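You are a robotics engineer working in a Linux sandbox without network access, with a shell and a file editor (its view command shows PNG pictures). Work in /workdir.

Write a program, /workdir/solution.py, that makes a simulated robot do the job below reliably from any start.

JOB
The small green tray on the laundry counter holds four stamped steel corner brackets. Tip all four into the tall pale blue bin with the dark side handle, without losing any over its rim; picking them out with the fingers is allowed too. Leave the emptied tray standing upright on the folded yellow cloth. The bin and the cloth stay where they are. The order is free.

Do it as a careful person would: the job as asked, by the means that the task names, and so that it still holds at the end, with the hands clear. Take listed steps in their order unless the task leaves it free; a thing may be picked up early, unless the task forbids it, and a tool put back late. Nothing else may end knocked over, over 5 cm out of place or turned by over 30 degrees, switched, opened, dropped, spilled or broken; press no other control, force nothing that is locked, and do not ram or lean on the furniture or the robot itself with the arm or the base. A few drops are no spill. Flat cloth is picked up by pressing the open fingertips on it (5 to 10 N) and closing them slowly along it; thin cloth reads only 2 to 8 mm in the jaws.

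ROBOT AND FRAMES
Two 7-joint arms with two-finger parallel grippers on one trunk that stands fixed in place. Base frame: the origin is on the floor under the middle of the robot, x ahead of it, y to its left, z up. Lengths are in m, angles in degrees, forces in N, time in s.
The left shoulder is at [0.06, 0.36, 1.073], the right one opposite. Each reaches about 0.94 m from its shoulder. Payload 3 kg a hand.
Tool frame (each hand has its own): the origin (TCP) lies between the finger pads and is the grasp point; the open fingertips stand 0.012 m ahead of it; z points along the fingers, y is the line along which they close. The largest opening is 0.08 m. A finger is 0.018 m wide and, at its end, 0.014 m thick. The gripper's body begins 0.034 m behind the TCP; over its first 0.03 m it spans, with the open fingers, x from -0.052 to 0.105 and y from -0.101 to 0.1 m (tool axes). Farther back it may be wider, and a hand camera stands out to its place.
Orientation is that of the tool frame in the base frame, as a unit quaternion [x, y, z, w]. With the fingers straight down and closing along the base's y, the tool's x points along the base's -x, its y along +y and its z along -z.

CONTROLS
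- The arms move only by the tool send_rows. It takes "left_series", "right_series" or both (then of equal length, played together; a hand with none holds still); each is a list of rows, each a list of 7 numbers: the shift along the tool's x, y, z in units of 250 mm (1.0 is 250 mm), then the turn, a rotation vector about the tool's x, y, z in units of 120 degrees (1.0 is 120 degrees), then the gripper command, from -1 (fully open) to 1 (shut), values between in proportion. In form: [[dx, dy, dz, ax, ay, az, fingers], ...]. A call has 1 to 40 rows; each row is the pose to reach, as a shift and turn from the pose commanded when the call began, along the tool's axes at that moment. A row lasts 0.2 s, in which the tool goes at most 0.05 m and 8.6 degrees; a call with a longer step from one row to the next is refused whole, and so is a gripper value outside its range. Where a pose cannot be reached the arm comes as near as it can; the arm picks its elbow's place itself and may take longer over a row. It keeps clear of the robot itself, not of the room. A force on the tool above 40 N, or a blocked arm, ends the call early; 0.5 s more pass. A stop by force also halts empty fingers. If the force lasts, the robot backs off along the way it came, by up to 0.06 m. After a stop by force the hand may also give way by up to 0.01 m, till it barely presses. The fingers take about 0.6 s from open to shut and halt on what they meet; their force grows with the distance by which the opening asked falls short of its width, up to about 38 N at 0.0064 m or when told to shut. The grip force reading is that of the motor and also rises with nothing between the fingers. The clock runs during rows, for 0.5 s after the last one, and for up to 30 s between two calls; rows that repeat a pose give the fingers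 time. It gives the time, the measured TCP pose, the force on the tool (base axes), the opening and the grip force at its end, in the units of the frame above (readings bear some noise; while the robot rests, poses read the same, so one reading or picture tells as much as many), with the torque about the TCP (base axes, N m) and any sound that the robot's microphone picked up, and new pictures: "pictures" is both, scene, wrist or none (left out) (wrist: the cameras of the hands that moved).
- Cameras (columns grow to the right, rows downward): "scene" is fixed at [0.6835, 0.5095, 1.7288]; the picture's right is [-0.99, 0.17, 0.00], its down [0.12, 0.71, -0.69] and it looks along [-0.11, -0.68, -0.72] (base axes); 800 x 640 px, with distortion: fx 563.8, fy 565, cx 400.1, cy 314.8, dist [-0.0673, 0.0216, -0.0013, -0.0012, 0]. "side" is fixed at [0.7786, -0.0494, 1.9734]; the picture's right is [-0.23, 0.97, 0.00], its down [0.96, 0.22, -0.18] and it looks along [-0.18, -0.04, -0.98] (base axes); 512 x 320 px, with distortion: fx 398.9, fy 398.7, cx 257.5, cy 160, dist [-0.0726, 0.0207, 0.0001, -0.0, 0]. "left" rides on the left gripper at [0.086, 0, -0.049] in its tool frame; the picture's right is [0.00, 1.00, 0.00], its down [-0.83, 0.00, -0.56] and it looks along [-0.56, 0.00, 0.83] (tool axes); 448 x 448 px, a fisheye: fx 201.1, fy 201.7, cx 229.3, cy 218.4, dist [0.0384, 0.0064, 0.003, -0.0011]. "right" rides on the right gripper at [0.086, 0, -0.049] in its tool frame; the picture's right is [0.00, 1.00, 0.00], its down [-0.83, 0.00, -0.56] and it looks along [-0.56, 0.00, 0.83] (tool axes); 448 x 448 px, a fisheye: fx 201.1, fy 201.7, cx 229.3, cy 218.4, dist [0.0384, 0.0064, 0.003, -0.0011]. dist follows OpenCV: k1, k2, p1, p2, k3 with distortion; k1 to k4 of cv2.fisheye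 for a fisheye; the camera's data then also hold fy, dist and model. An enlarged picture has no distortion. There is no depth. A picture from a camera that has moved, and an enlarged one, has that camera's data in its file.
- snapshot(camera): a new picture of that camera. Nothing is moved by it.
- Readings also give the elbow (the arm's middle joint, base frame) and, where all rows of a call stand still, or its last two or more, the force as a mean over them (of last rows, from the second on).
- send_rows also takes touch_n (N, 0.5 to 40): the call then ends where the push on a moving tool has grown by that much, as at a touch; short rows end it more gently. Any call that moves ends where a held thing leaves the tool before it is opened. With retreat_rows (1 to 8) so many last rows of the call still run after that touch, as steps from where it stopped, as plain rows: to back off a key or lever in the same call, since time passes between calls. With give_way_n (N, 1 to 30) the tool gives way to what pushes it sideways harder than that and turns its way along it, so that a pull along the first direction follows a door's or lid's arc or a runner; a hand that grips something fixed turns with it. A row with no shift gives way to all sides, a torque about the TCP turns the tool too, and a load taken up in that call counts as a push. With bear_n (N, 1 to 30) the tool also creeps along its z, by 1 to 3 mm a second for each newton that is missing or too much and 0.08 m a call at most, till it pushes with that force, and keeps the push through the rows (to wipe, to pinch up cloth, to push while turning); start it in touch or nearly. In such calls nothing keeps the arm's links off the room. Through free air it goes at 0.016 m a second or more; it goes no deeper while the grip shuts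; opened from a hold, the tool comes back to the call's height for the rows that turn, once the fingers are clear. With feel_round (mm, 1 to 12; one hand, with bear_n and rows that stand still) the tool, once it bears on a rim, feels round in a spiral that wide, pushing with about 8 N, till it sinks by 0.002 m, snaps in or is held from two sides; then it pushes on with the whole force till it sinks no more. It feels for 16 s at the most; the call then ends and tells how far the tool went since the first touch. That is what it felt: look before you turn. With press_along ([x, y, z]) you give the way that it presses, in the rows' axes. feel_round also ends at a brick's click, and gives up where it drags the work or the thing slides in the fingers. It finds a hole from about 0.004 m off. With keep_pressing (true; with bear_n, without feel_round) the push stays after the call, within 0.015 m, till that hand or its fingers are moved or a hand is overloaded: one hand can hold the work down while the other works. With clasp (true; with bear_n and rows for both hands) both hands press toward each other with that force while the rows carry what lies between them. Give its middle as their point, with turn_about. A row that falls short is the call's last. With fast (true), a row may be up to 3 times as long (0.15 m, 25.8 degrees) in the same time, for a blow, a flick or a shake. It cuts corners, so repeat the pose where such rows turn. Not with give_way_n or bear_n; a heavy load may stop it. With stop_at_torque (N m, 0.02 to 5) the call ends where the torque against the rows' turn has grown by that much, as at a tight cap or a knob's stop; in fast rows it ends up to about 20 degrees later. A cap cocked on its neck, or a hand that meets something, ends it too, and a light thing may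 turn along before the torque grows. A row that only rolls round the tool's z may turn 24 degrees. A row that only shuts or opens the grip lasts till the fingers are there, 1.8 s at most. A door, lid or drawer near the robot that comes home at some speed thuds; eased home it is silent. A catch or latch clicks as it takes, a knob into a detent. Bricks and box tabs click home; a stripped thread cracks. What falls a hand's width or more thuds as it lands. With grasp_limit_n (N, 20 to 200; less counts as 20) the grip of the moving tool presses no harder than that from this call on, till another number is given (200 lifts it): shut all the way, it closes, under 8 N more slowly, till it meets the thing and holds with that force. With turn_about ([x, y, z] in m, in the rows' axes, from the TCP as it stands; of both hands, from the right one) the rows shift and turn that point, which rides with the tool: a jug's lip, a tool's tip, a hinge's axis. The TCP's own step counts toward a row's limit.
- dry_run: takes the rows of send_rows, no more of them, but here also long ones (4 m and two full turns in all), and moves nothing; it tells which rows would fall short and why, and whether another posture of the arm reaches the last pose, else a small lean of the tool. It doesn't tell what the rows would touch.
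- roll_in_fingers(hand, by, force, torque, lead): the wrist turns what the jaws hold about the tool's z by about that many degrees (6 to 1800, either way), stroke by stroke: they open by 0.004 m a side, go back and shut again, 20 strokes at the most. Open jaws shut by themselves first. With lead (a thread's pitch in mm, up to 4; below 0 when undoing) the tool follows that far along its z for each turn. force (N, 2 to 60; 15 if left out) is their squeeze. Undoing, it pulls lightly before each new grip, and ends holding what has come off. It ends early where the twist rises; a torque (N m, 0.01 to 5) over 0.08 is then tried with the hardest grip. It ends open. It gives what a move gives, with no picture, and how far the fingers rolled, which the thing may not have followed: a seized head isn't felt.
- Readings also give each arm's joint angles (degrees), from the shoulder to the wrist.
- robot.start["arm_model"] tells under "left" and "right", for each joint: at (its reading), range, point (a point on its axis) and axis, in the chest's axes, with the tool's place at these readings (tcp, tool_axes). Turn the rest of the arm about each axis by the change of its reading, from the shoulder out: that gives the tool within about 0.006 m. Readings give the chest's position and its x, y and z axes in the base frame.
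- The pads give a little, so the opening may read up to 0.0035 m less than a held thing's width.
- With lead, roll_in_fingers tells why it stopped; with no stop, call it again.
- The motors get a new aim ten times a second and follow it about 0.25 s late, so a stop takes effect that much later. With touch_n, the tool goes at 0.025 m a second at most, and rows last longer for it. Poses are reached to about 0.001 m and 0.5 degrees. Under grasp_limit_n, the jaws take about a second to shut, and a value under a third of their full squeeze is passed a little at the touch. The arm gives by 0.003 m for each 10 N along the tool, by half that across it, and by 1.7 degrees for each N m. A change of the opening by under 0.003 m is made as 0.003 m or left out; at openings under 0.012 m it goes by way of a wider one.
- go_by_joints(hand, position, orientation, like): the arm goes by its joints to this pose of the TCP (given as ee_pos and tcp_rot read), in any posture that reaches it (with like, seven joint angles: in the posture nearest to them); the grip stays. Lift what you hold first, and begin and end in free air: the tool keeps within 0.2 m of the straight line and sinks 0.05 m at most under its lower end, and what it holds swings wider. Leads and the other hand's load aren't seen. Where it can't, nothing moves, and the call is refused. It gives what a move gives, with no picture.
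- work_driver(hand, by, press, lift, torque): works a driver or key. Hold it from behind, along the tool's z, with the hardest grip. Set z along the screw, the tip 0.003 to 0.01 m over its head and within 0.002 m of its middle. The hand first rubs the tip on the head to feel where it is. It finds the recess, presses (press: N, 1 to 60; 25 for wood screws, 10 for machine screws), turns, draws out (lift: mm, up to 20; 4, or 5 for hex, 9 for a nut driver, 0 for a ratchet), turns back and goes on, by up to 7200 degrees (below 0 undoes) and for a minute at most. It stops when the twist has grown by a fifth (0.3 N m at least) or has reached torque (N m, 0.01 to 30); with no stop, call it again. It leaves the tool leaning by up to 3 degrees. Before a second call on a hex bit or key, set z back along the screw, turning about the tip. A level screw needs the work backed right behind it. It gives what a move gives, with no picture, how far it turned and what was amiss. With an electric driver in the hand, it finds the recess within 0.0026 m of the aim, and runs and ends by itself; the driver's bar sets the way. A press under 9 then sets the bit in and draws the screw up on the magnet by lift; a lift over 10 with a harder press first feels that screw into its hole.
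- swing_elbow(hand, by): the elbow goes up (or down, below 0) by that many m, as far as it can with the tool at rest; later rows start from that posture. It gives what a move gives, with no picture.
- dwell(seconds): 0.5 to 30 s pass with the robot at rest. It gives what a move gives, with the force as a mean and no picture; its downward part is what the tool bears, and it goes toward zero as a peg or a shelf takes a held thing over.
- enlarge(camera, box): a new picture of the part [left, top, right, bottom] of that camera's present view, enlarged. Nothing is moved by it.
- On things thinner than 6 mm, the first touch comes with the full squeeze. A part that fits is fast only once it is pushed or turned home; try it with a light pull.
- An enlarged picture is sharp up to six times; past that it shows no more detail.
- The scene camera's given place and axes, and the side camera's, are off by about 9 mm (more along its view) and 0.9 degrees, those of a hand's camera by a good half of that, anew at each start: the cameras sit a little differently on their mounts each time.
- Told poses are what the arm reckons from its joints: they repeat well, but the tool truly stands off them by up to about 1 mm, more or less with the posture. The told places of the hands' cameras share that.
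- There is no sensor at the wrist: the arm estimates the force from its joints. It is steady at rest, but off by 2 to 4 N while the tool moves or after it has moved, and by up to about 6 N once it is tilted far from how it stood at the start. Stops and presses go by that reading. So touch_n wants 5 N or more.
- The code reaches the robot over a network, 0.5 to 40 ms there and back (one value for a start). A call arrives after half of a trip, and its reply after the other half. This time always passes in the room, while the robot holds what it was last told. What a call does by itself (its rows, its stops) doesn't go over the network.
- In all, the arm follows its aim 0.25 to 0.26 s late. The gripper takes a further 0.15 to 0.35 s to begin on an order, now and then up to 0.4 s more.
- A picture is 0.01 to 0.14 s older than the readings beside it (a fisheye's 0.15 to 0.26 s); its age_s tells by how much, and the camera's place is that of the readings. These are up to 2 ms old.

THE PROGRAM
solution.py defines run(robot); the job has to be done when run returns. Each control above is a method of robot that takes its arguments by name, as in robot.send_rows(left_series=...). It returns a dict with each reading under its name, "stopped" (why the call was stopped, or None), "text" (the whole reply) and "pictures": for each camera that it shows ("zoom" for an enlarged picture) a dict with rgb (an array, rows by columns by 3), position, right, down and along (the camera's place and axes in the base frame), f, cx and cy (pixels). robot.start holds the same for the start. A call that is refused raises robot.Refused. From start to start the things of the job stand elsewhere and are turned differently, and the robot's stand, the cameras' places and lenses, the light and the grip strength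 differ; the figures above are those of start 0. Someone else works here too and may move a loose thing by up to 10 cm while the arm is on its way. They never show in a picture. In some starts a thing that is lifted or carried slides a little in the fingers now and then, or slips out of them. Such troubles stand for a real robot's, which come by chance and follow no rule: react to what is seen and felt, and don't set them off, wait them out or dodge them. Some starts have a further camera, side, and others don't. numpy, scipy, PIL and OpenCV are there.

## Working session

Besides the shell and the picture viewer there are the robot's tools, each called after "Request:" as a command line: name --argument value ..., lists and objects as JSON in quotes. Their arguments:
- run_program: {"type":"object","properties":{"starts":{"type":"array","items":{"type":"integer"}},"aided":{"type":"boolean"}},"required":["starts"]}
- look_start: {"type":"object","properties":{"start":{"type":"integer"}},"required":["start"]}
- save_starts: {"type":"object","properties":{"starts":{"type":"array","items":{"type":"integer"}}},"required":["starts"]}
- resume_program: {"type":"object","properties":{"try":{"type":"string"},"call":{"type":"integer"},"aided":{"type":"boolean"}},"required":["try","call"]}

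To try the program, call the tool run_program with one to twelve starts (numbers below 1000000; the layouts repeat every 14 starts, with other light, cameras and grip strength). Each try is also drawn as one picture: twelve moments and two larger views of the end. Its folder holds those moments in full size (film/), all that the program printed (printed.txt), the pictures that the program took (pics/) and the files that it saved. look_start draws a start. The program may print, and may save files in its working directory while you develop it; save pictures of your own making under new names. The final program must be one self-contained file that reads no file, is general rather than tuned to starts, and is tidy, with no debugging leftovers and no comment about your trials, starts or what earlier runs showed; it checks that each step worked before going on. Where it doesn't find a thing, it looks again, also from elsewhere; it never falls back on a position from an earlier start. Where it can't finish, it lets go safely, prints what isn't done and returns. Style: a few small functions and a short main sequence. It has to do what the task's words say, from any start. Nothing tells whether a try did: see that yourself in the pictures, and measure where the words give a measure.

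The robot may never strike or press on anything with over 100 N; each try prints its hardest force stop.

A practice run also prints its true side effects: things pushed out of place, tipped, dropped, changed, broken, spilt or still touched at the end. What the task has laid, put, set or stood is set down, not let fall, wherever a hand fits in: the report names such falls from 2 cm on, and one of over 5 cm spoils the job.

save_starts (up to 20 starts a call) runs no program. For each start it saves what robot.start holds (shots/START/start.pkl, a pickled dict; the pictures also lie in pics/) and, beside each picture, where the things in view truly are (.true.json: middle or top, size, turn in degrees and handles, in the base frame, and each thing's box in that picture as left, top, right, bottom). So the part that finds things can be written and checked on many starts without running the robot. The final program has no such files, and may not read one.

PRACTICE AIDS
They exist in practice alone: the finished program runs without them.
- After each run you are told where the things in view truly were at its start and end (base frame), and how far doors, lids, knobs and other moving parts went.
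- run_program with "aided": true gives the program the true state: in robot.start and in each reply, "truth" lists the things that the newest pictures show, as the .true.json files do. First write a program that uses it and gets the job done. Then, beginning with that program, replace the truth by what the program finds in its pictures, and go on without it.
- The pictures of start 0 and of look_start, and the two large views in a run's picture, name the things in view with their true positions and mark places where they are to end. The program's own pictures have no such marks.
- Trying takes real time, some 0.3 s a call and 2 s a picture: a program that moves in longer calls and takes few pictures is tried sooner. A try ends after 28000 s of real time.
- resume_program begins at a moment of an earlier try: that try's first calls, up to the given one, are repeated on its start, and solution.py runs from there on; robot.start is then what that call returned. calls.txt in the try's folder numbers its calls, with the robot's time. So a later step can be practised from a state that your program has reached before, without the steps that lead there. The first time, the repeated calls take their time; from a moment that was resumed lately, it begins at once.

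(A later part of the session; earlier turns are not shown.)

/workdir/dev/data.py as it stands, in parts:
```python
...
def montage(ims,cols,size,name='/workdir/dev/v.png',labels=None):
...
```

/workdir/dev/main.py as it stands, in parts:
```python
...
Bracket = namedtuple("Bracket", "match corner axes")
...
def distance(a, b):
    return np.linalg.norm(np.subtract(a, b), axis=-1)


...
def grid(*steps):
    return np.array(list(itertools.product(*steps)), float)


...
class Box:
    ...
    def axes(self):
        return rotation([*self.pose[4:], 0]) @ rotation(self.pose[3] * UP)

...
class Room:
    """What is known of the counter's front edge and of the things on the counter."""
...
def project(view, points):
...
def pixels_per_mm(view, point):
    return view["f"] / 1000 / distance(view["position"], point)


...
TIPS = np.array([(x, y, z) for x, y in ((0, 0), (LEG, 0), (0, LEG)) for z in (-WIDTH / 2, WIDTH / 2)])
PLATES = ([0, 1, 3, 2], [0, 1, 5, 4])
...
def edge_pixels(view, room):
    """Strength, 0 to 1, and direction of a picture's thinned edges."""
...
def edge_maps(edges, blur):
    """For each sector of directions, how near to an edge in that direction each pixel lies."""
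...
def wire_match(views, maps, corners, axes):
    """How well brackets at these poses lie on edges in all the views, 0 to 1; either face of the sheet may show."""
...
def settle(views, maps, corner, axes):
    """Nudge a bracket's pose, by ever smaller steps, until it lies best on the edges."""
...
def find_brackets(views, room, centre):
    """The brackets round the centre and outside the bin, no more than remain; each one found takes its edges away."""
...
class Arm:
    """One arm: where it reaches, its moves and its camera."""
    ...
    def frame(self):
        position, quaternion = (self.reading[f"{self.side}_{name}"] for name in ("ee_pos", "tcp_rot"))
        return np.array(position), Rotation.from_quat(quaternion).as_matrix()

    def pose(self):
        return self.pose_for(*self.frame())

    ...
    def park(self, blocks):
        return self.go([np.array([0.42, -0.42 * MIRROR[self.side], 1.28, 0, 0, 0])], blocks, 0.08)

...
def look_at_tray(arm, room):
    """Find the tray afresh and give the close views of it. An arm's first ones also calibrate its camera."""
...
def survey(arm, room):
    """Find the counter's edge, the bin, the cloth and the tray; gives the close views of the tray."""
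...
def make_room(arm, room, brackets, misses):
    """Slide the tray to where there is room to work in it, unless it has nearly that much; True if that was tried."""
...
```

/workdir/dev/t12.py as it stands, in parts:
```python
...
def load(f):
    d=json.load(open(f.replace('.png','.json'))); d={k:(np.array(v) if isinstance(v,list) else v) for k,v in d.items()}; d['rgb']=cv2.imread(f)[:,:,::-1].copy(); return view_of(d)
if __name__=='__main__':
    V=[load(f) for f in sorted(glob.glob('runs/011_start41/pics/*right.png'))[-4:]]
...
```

View /workdir/dev/v.png

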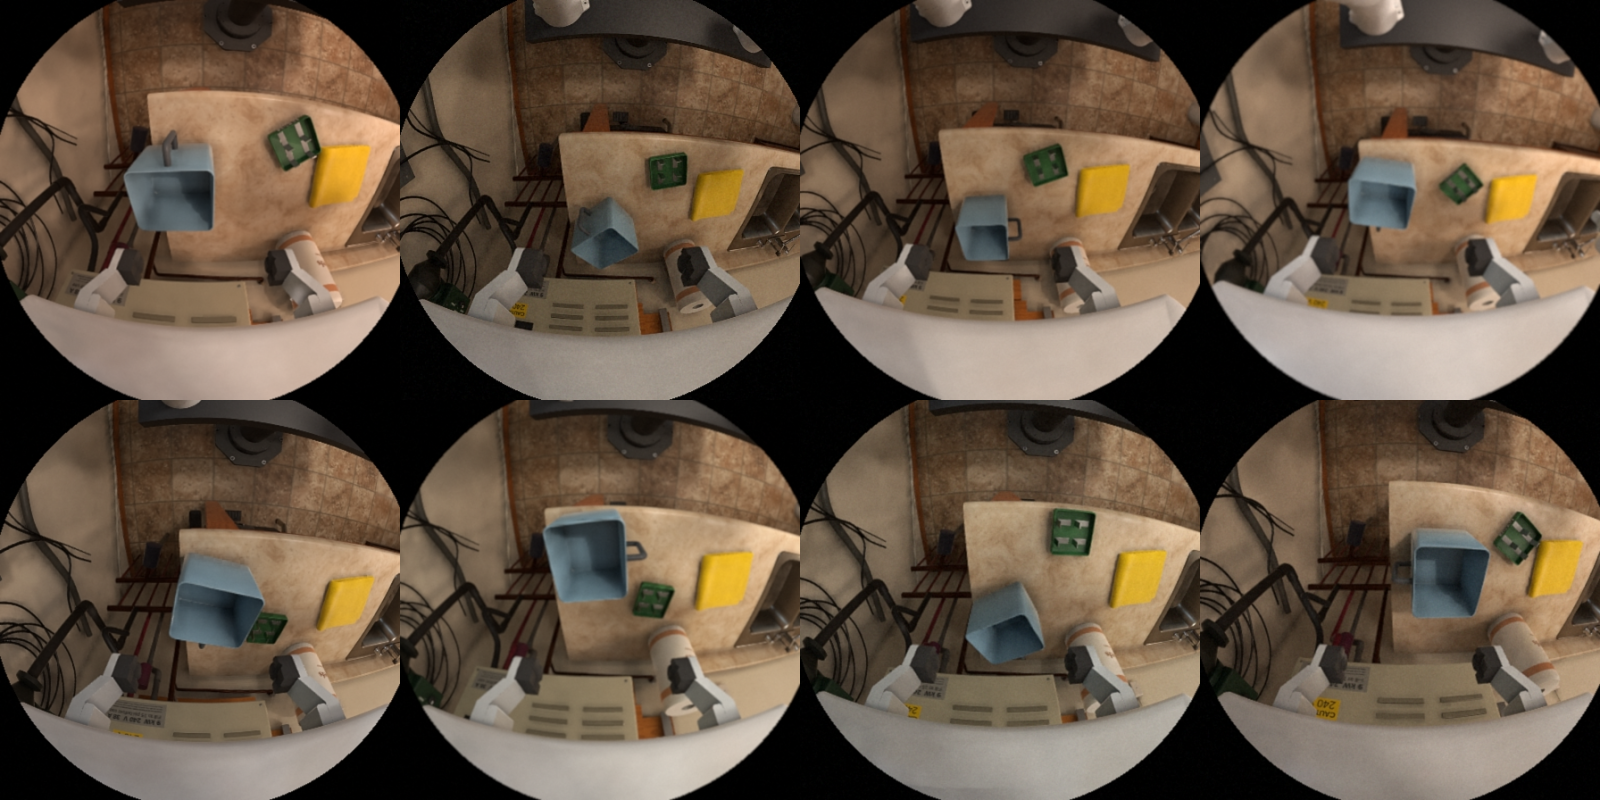

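```bash
cd /workdir; ls runs/010_start39/film runs/010_start31/film; cat > dev/t15.py <<'E'
from main import *; from data import *
ims=[];lab=[]
for r in ['010_start31','010_start34','010_start35','010_start36','010_start37','010_start39']:
    L=log(r); seen=[]
    for k,e in enumerate(L):
        if len(e['views'])<2: continue
        tray=e['room'][1]
        for t in e['truth'] or []:
            if t['name']=='corner bracket' and 'centre' in t:
                c=np.array(t['centre'])
                if distance(c[:2],tray[:2])>0.075 and np.abs(c-e['centre'])[:2].max()<0.075 and distance(c[:2],e['room'][2][:2])>0.08 and not any(distance(c,s)<0.01 for s in seen):
                    seen.append(c)
                    best=min([(distance(c,b[1]+b[2]@[.019,.019,0]),b[0]) for b in e['found']],default=(9,0))
                    print(r,k,c,t['tilt'],len(e['views']),'%.0f mm %.2f'%(best[0]*1000,best[1]))
                    for v in (e['views']*2)[:3]:
                        p=project(v,c); h=int(55*pixels_per_mm(v,c))
                        ims.append(cv2.getRectSubPix(v['rgb'],(2*h,2*h),tuple(map(float,p)))); lab.append('%s L%d'%(r[-2:],k))
print(len(ims)); montage(ims[:54],9,200,labels=lab)
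E
python dev/t15.py
```

```text
runs/010_start31/film:
00_0s.png
01_60s.png
02_124s.png
03_203s.png
04_329s.png
05_519s.png
06_802s.png
07_995s.png
08_1235s.png
09_1528s.png
10_1988s.png
11_2341s.png

runs/010_start39/film:
00_0s.png
01_66s.png
02_121s.png
03_223s.png
04_351s.png
05_561s.png
06_823s.png
07_1031s.png
08_1279s.png
09_1665s.png
10_2056s.png
11_2514s.png
010_start31 15 [0.734 0.078 0.928] 90 3 2 mm 0.39
010_start34 18 [ 0.626 -0.135  0.94 ] 90 3 5 mm 0.34
010_start36 6 [ 0.624 -0.097  0.94 ] 90 3 4 mm 0.35
010_start36 7 [ 0.705 -0.091  0.928] 90 2 2 mm 0.47
010_start36 20 [ 0.546 -0.096  0.94 ] 0 3 3 mm 0.51
010_start39 21 [ 0.82  -0.108  0.928] 90 2 125 mm 0.37
18
```

View /workdir/dev/v.png

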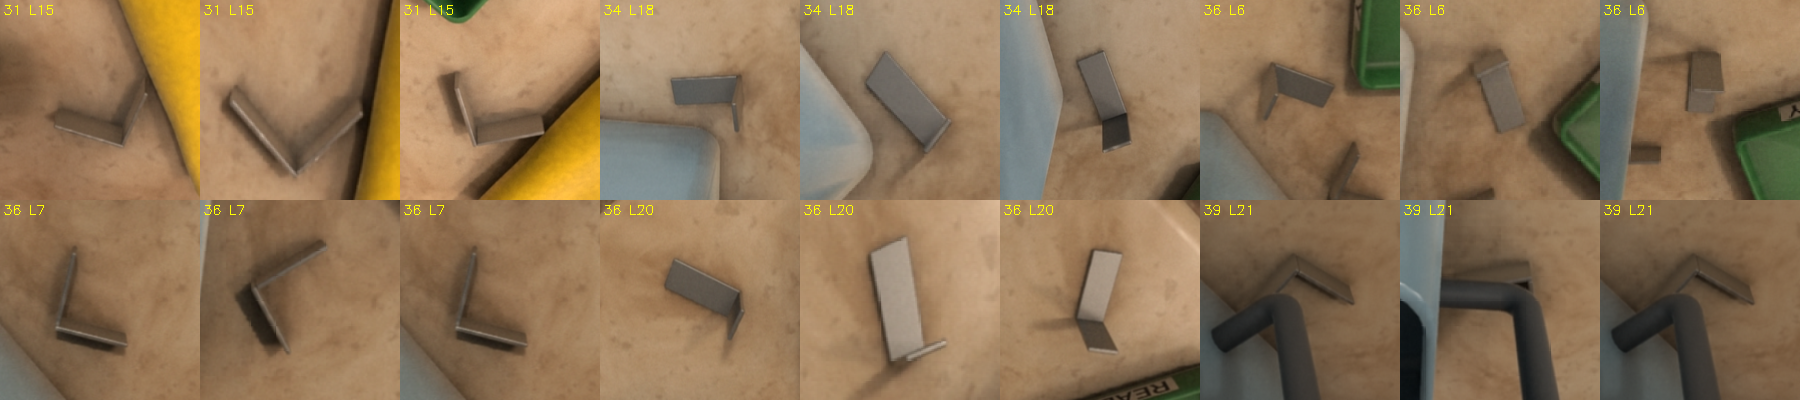

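View /workdir/runs/011_start41/pics/000_scene.png

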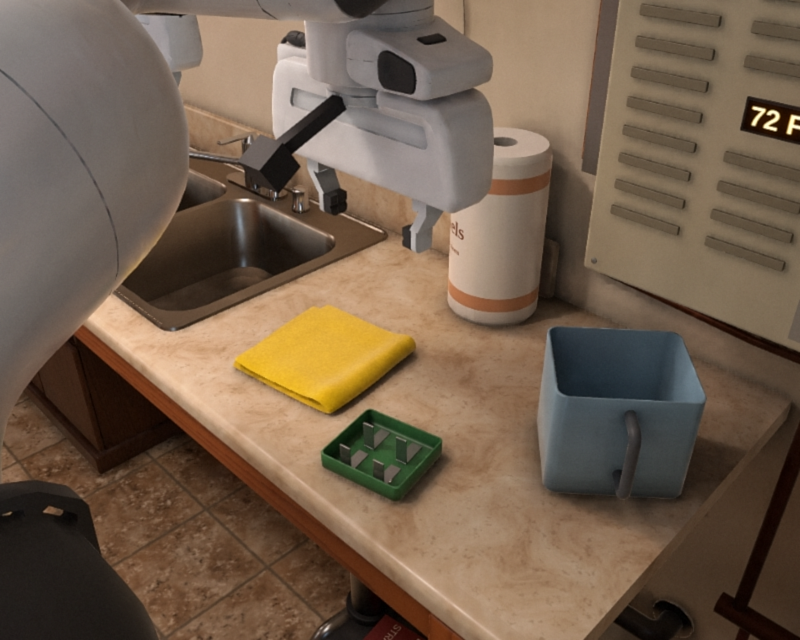

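```bash
cd /workdir; ls -la runs/*/log.pkl | awk '{print $5/1e6, $9}' | tr '\n' ' '; cat > dev/t16.py <<'E'
from main import *; from data import *
import collections
D=collections.defaultdict(list); keep=[]
for r in ['009_start28','009_start33','010_start31','010_start34','010_start35','010_start36','010_start37','010_start39']:
    L=log(r); seen=[]
    for k,e in enumerate(L):
        if len(e['views'])<2: continue
        tray=e['room'][1]
        T=np.array([t['centre'] for t in e['truth'] or [] if t['name']=='corner bracket' and 'centre' in t]).reshape(-1,3)
        attray=distance(e['centre'][:2],tray[:2])<0.02
        key=(tuple(np.round(e['centre'][:2]/0.015)),tuple(sorted(map(tuple,np.round(T[np.abs(T-e['centre'])[:,:2].max(1)<0.12]/0.004)))))
        if key in seen: continue
        seen.append(key); keep.append(dict(e,run=r,k=k,T=T,attray=attray))
        for b in e['found']:
            c=b[1]+b[2]@[.019,.019,0]; d=distance(T,c).min(initial=9)
            D[attray,'true' if d<0.007 else 'near' if d<0.03 else 'false'].append(b[0])
for k in sorted(D): print(k,len(D[k]),np.percentile(D[k],[0,10,50,90,100]).round(2))
print(len(keep)); pickle.dump(keep,open('/workdir/dev/looks.pkl','wb'))
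E
python dev/t16.py; free -g; df -h /workdir | tail -1
```

```text
12.6947 runs/004_start0/log.pkl 13.3018 runs/004_start1/log.pkl 13.2964 runs/005_start10/log.pkl 13.2969 runs/005_start11/log.pkl 13.9014 runs/005_start12/log.pkl 15.1082 runs/005_start13/log.pkl 15.7132 runs/005_start2/log.pkl 13.2999 runs/005_start3/log.pkl 13.2979 runs/005_start4/log.pkl 10.8857 runs/005_start5/log.pkl 13.903 runs/005_start6/log.pkl 13.2978 runs/005_start7/log.pkl 16.3134 runs/005_start8/log.pkl 13.2977 runs/005_start9/log.pkl 9.65563 runs/006_start14/log.pkl 9.65483 runs/006_start17/log.pkl 7.24268 runs/006_start19/log.pkl 4.82833 runs/006_start20/log.pkl 9.65612 runs/006_start21/log.pkl 12.0688 runs/006_start22/log.pkl 9.0505 runs/009_start28/log.pkl 10.8605 runs/009_start33/log.pkl 314.925 runs/010_start31/log.pkl 163.484 runs/010_start34/log.pkl 146.592 runs/010_start35/log.pkl 367.417 runs/010_start36/log.pkl 12.6702 runs/010_start37/log.pkl 337.21 runs/010_start39/log.pkl (np.False_, 'false') 58 [0.28 0.29 0.31 0.38 0.44]
(np.False_, 'near') 9 [0.29 0.31 0.34 0.36 0.37]
(np.False_, 'true') 20 [0.28 0.31 0.36 0.44 0.51]
(np.True_, 'false') 3 [0.29 0.29 0.29 0.3  0.3 ]
(np.True_, 'near') 4 [0.29 0.32 0.39 0.42 0.43]
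(np.True_, 'true') 124 [0.3  0.35 0.44 0.53 0.57]
146
               total        used        free      shared  buff/cache   available
Mem:               3           0           1           0           1           3
Swap:              0           0           0
/dev/vda        252G  4.4G   77G   6% /
```

```bash
cd /workdir; cat > dev/t17.py <<'E'
from main import *; from data import *
K=pickle.load(open('/workdir/dev/looks.pkl','rb'))
def mkroom(e):
    room=Room(); room.edge,room.tray.pose,room.bin.pose,room.cloth.pose=e['room']; room.remaining=e['most']; return room
def draw(v,found,k=1):
    im=v['rgb'].copy()
    for b in found:
        tips=np.int32(np.round(project(v,b[1]+TIPS@b[2].T)*16)); cv2.polylines(im,[tips[p] for p in PLATES],True,(255,0,255),1,cv2.LINE_AA,4)
    return im
if __name__=='__main__':
    ims=[];lab=[]
    for r,k in (('010_start34',1),('010_start34',14),('010_start31',1)):
        e=[e for e in K if e['run']==r and e['k']==k][0]
        for v in e['views']:
            ims.append(v['rgb']); lab.append(r+' '+' '.join('%.2f'%b[0] for b in e['found']))
        v=e['views'][0]; ims.append(np.uint8(edge_pixels(v,mkroom(e))[0]*255)); lab.append('')
    montage(ims,4,448,labels=lab)
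E
python dev/t17.py
```

```text
Traceback (most recent call last):
  File "/workdir/dev/t17.py", line 13, in <module>
    e=[e for e in K if e['run']==r and e['k']==k][0]
      ~~~~~~~~~~~~~~~~~~~~~~~~~~~~~~~~~~~~~~~~~~~^^^
IndexError: list index out of range
```

View /workdir/dev/v.png

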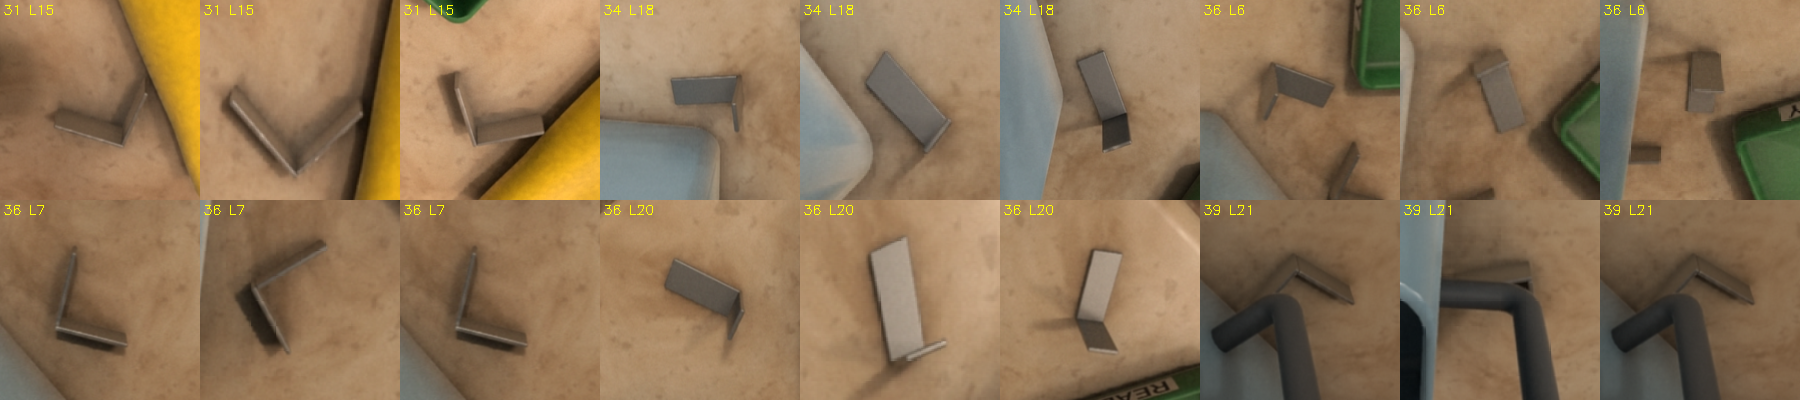

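```bash
cd /workdir; sed -i "s/for r,k in (.*/for r,k in (('010_start34',1),('010_start34',14),('010_start31',0)):/; s/e\['k'\]==k\]/e['k']>=k and e['attray']]/" dev/t17.py; python dev/t17.py
```

```text
(no output)
```

View /workdir/dev/v.png

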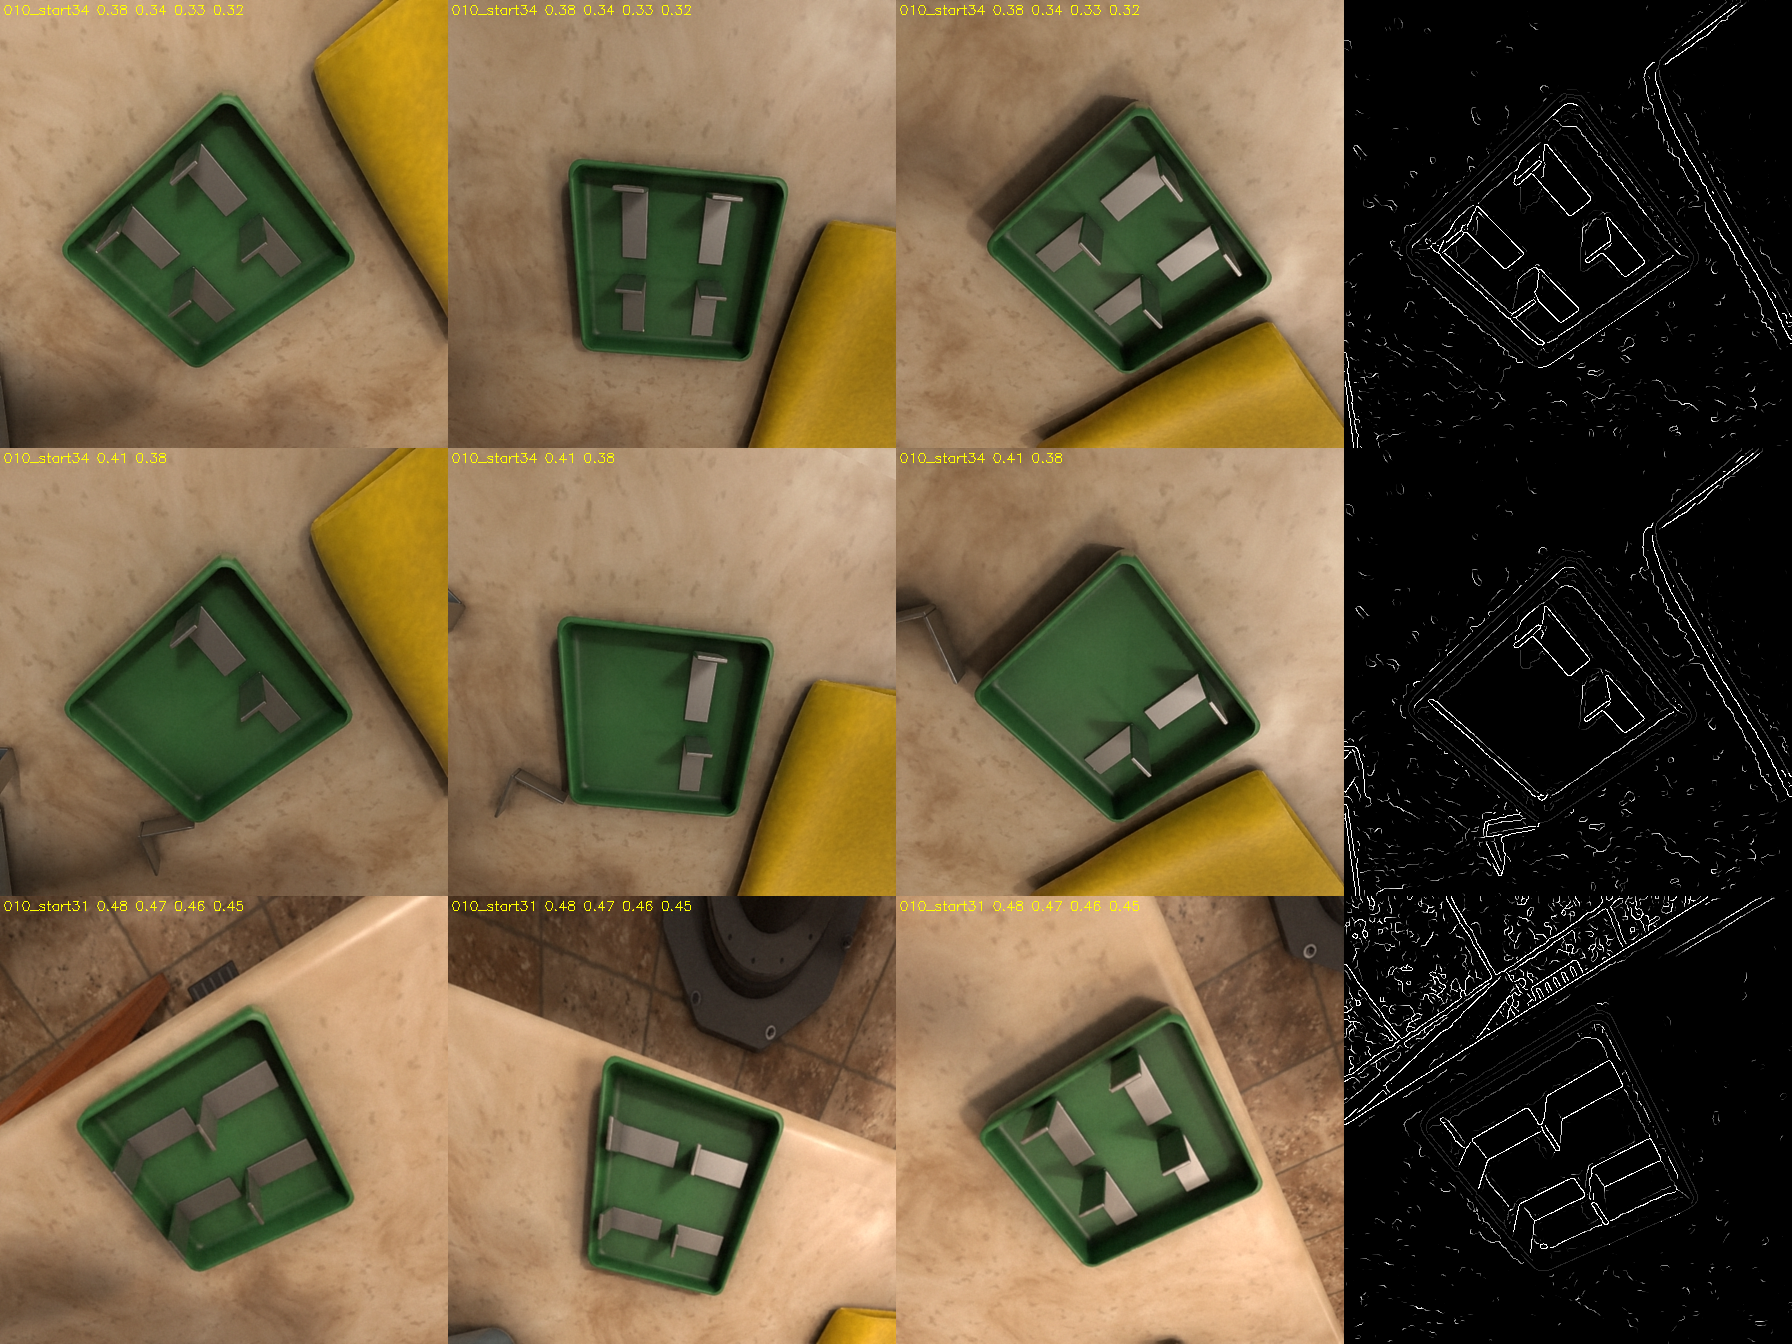

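```bash
cd /workdir; cat > dev/t18.py <<'E'
from t17 import *
np.set_printoptions(precision=2,suppress=True,linewidth=220)
done={}
for e in K:
    if not e['attray'] or len(e['found'])<3 or done.get(e['run'],0)>=2: continue
    done[e['run']]=done.get(e['run'],0)+1
    room=mkroom(e); V=e['views']; sc=[pixels_per_mm(v,e['centre']) for v in V]
    maps=[edge_maps(edge_pixels(v,room),0.55*s) for v,s in zip(V,sc)]
    B=[Bracket(*b) for b in e['found']]; V2=list(V); sh=np.zeros((len(V),2))
    for it in range(3):
        C=np.array([b.corner for b in B]); A=np.array([b.axes for b in B])
        for i in range(len(V)):
            best=max(((wire_match([dict(V[i],cx=V[i]['cx']+dx,cy=V[i]['cy']+dy)],[maps[i]],C,A).mean(),dx,dy) for dx,dy in grid(np.arange(-6,6.1,.5),np.arange(-6,6.1,.5))))
            V2[i]=dict(V[i],cx=V[i]['cx']+best[1],cy=V[i]['cy']+best[2]); sh[i]=np.array(best[1:])/sc[i]
        B=[settle(V2,maps,b.corner,b.axes) for b in B]
    err=[(b.corner+b.axes@[.019,.019,0]-e['T'][distance(e['T'],b.corner+b.axes@[.019,.019,0]).argmin()])*1000 for b in map(lambda b:Bracket(*b),e['found'])]
    print(e['run'],e['k'],np.array([b[0] for b in e['found']]),np.array([b.match for b in B]),sh.ravel(),np.mean(err,0),np.array(sc))
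E
python dev/t18.py
```

```text
009_start28 0 [0.46 0.43 0.36 0.36] [0.51 0.48 0.45 0.43] [ 0.    1.21  0.32 -0.32  0.28 -0.83] [-0.8   0.41  2.09] [1.65 1.54 1.81]
009_start28 1 [0.42 0.42 0.4  0.38] [0.48 0.47 0.49 0.47] [0.9  1.81 0.   0.   0.   0.  ] [-1.67  0.55  3.  ] [1.66 1.14 1.67]
009_start33 0 [0.53 0.51 0.49 0.43] [0.54 0.51 0.49 0.42] [0.   0.   0.   0.   0.   0.27] [ 1.42 -0.12 -0.06] [1.42 1.54 1.86]
009_start33 1 [0.55 0.54 0.49 0.43] [0.58 0.56 0.51 0.44] [0.   0.59 0.   0.   0.   0.  ] [ 0.39  0.22 -0.06] [1.69 1.15 1.69]
010_start31 0 [0.48 0.47 0.46 0.45] [0.51 0.49 0.5  0.49] [ 0.    0.6   0.44  0.    0.   -0.3 ] [0.99 0.12 2.12] [1.67 1.14 1.67]
010_start31 1 [0.51 0.48 0.47 0.46] [0.56 0.5  0.51 0.5 ] [-0.3   0.    0.    0.    0.    0.88] [0.4  0.97 2.05] [1.68 1.13 1.71]
010_start34 0 [0.46 0.44 0.42 0.42] [0.47 0.46 0.44 0.43] [0.   0.31 0.   0.   0.   0.57] [0.85 1.79 0.87] [1.62 1.5  1.76]
010_start34 1 [0.38 0.34 0.33 0.32] [0.55 0.5  0.44 0.57] [ 0.59  2.06  0.74  0.    1.8  -1.2 ] [0.61 1.86 1.6 ] [1.7  1.35 1.67]
010_start35 0 [0.56 0.53 0.46 0.44] [0.56 0.53 0.46 0.45] [0. 0. 0. 0. 0. 0.] [-0.53  0.41  1.83] [1.65 1.14 1.65]
010_start35 1 [0.55 0.5  0.45 0.43] [0.57 0.5  0.46 0.45] [ 0.    0.    0.   -0.44 -0.29  0.  ] [-0.44  0.11  0.48] [1.69 1.14 1.7 ]
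010_start36 0 [0.53 0.49 0.41 0.39] [0.57 0.58 0.46 0.44] [ 0.    0.91  0.   -0.45  0.   -0.61] [-1.54  1.06  1.65] [1.65 1.11 1.64]
010_start36 1 [0.54 0.49 0.4 ] [0.54 0.52 0.44] [ 0.   0.3  0.   0.   0.3 -0.3] [-1.6   0.7   2.54] [1.65 1.11 1.64]
010_start37 0 [0.57 0.52 0.5  0.5 ] [0.57 0.52 0.5  0.5 ] [0. 0. 0. 0. 0. 0.] [-0.1   0.28  1.89] [1.83 1.75 1.84]
010_start37 1 [0.54 0.51 0.49 0.45] [0.54 0.51 0.49 0.45] [0. 0. 0. 0. 0. 0.] [0.01 0.95 1.29] [1.73 1.39 1.69]
010_start39 0 [0.47 0.44 0.42 0.4 ] [0.49 0.45 0.43 0.41] [-0.3  0.   0.   0.   0.  -0.3] [1.37 2.64 2.68] [1.67 1.12 1.65]
010_start39 1 [0.34 0.31 0.31] [0.46 0.44 0.38] [-1.8  2.1  0.   0.   0.   0. ] [0.11 2.29 1.2 ] [1.67 0.51 1.68]
```

```bash
cd /workdir; cat > solution.py <<'E'
import sys; sys.path.insert(0,'/workdir/dev')
import tracer, main, numpy as np, cv2, pickle
from main import *
def job(robot):
    cv=Arm.close_view; out=[]
    def close_view(arm,target,radius=0.105):
        V=[cv(arm,target,radius)]; P=[arm.frame()]
        for k in range(2):
            arm.reading=arm.robot.dwell(seconds=0.5); r=arm.lens; 
            V.append(cv(arm,target,radius)); P.append(arm.frame())
        out.append((V,P,target)); return V[-1]
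    Arm.close_view=close_view
    left, right, room = Arm(robot, "left"), Arm(robot, "right"), Room()
    left.park([]); views=survey(right,room); b=find_brackets(views,room,room.tray.pose[:3])
    make_room(right,room,b,[]); views=look_at_tray(right,room); b=find_brackets(views,room,room.tray.pose[:3])
    pickle.dump(out,open('settle.pkl','wb'))
def run(robot): tracer.run(robot,job)
E
```

```text
(no output)
```

Request:
run_program --starts '[34]' --aided true

```text
start 34: the program ran to its end; ended at 54 s after 50 calls; force stops 0; side effects: none; picture: runs/012_start34/film.png
truly, at the start (base frame, m): corner bracket middle [0.821, 0.002, 0.944], turned 12.0 degrees; dehumidifier tank top [0.667, -0.254, 0.924], turned 141.0 degrees; corner bracket middle [0.81, 0.051, 0.944], turned 12.0 degrees; corner bracket middle [0.772, -0.009, 0.944], turned 12.0 degrees; corner bracket middle [0.761, 0.04, 0.944], turned 12.0 degrees; ready tray middle [0.791, 0.021, 0.932], turned 102.0 degrees; microfibre cloth middle [0.692, 0.212, 0.931], its own corners [[0.776, 0.321, 0.923], [0.766, 0.325, 0.928], [0.764, 0.324, 0.934], [0.778, 0.302, 0.941]], 28% lying open; dehumidifier tank middle [0.683, -0.235, 0.995], turned 141.0 degrees; first element switch middle [0.818, -0.425, 1.34], turned to 50.0 degrees (shut 0.0, open 50.0); second element switch middle [0.818, -0.495, 1.34], turned to 50.0 degrees (shut 0.0, open 50.0); boiler temperature dial middle [0.815, -0.47, 1.455], turned to 90.0 degrees (shut 0.0, open 180.0)
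truly, at the end (base frame, m): corner bracket middle [0.695, -0.012, 0.944], turned 11.0 degrees; dehumidifier tank top [0.667, -0.254, 0.924], turned 141.0 degrees; corner bracket middle [0.685, 0.038, 0.944], turned 11.0 degrees; corner bracket middle [0.646, -0.021, 0.944], turned 11.0 degrees; corner bracket middle [0.636, 0.028, 0.944], turned 11.0 degrees; ready tray middle [0.665, 0.008, 0.932], turned 101.0 degrees; microfibre cloth middle [0.692, 0.212, 0.931], its own corners [[0.776, 0.321, 0.923], [0.766, 0.325, 0.928], [0.764, 0.324, 0.934], [0.778, 0.302, 0.941]], 28% lying open; dehumidifier tank middle [0.683, -0.235, 0.995], turned 141.0 degrees; paper towel roll middle [0.997, 0.13, 1.065], turned -158.0 degrees
truly, parts that move: first element switch turns from 0 (shut) to 50 (open) degrees: 50 at the start, 50 to 50 on the way, 50 at the end; second element switch turns from 0 (shut) to 50 (open) degrees: 50 at the start, 50 to 50 on the way, 50 at the end; boiler temperature dial turns from 0 (shut) to 180 (open) degrees: 90 at the start, 90 to 90 on the way, 90 at the end; pump speed dial turns from 0 (shut) to 120 (open) degrees: 60 at the start, 60 to 60 on the way, 60 at the end; loop shut-off valve turns from 0 (shut) to 90 (open) degrees: 90 at the start, 90 to 90 on the way, 90 at the end
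```

```bash
cd /workdir; grep -E "find_br|green" runs/012_start34/out.txt | cut -c1-150; cat > dev/t19.py <<'E'
from main import *; from data import *
np.set_printoptions(precision=2,suppress=True,linewidth=220)
for V,P,t in pickle.load(open('/workdir/runs/012_start34/settle.pkl','rb')):
    sp=np.stack(np.meshgrid(np.arange(-.08,.08,.0005)+t[0],np.arange(-.08,.08,.0005)+t[1],0.93),-1)[:,:,0]
    R=[cv2.remap(np.float32(v['rgb'].mean(-1)),np.float32(project(v,sp)),None,cv2.INTER_LINEAR) for v in V]
    w=cv2.createHanningWindow(R[0].shape[::-1],cv2.CV_32F)
    print([np.array(cv2.phaseCorrelate(R[2],r,w)[0])*.5 for r in R[:2]],[(p[0]-P[2][0])*1000 for p in P[:2]],[np.degrees(Rotation.from_matrix(p[1].T@P[2][1]).magnitude()).round(2) for p in P[:2]],[v.get('age_s') for v in V])
E
python dev/t19.py
```

```text
  23.0  fit_box green 3 views [0.791 0.021 0.92 ] [101.   0.   0.] err [ 0. -0.] -1 
  54.0  fit_box green 3 views [0.665 0.008 0.92 ] [101.  -1.  -1.] err [-0. -0.] 0 
[array([ 0.54, -0.1 ]), array([-0.04,  0.  ])] [array([ 0. ,  0.2, -0.2]), array([0., 0., 0.])] [np.float64(0.0), np.float64(0.0)] [0.253, 0.239, 0.224]
[array([ 0.3 , -0.91]), array([0.01, 0.01])] [array([-0.1, -0.2,  0. ]), array([ 0. ,  0. , -0.1])] [np.float64(0.11), np.float64(0.0)] [0.237, 0.223, 0.242]
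[array([1.14, 0.48]), array([0.04, 0.06])] [array([-0.1, -0.4,  0.3]), array([-0.1,  0. , -0.1])] [np.float64(0.04), np.float64(0.0)] [0.238, 0.224, 0.243]
[array([ 0.04, -0.15]), array([ 0.  , -0.01])] [array([-0.1,  0. ,  0.4]), array([0., 0., 0.])] [np.float64(0.0), np.float64(0.0)] [0.23, 0.25, 0.235]
[array([-0.09, -0.19]), array([-0.01,  0.03])] [array([ 0.1, -0.1,  0. ]), array([0. , 0. , 0.1])] [np.float64(0.11), np.float64(0.0)] [0.227, 0.246, 0.231]
[array([ 0.5 , -0.23]), array([-0.02,  0.  ])] [array([ 0. , -0.1,  0. ]), array([-0.1,  0. ,  0. ])] [np.float64(0.15), np.float64(0.0)] [0.246, 0.232, 0.251]
```

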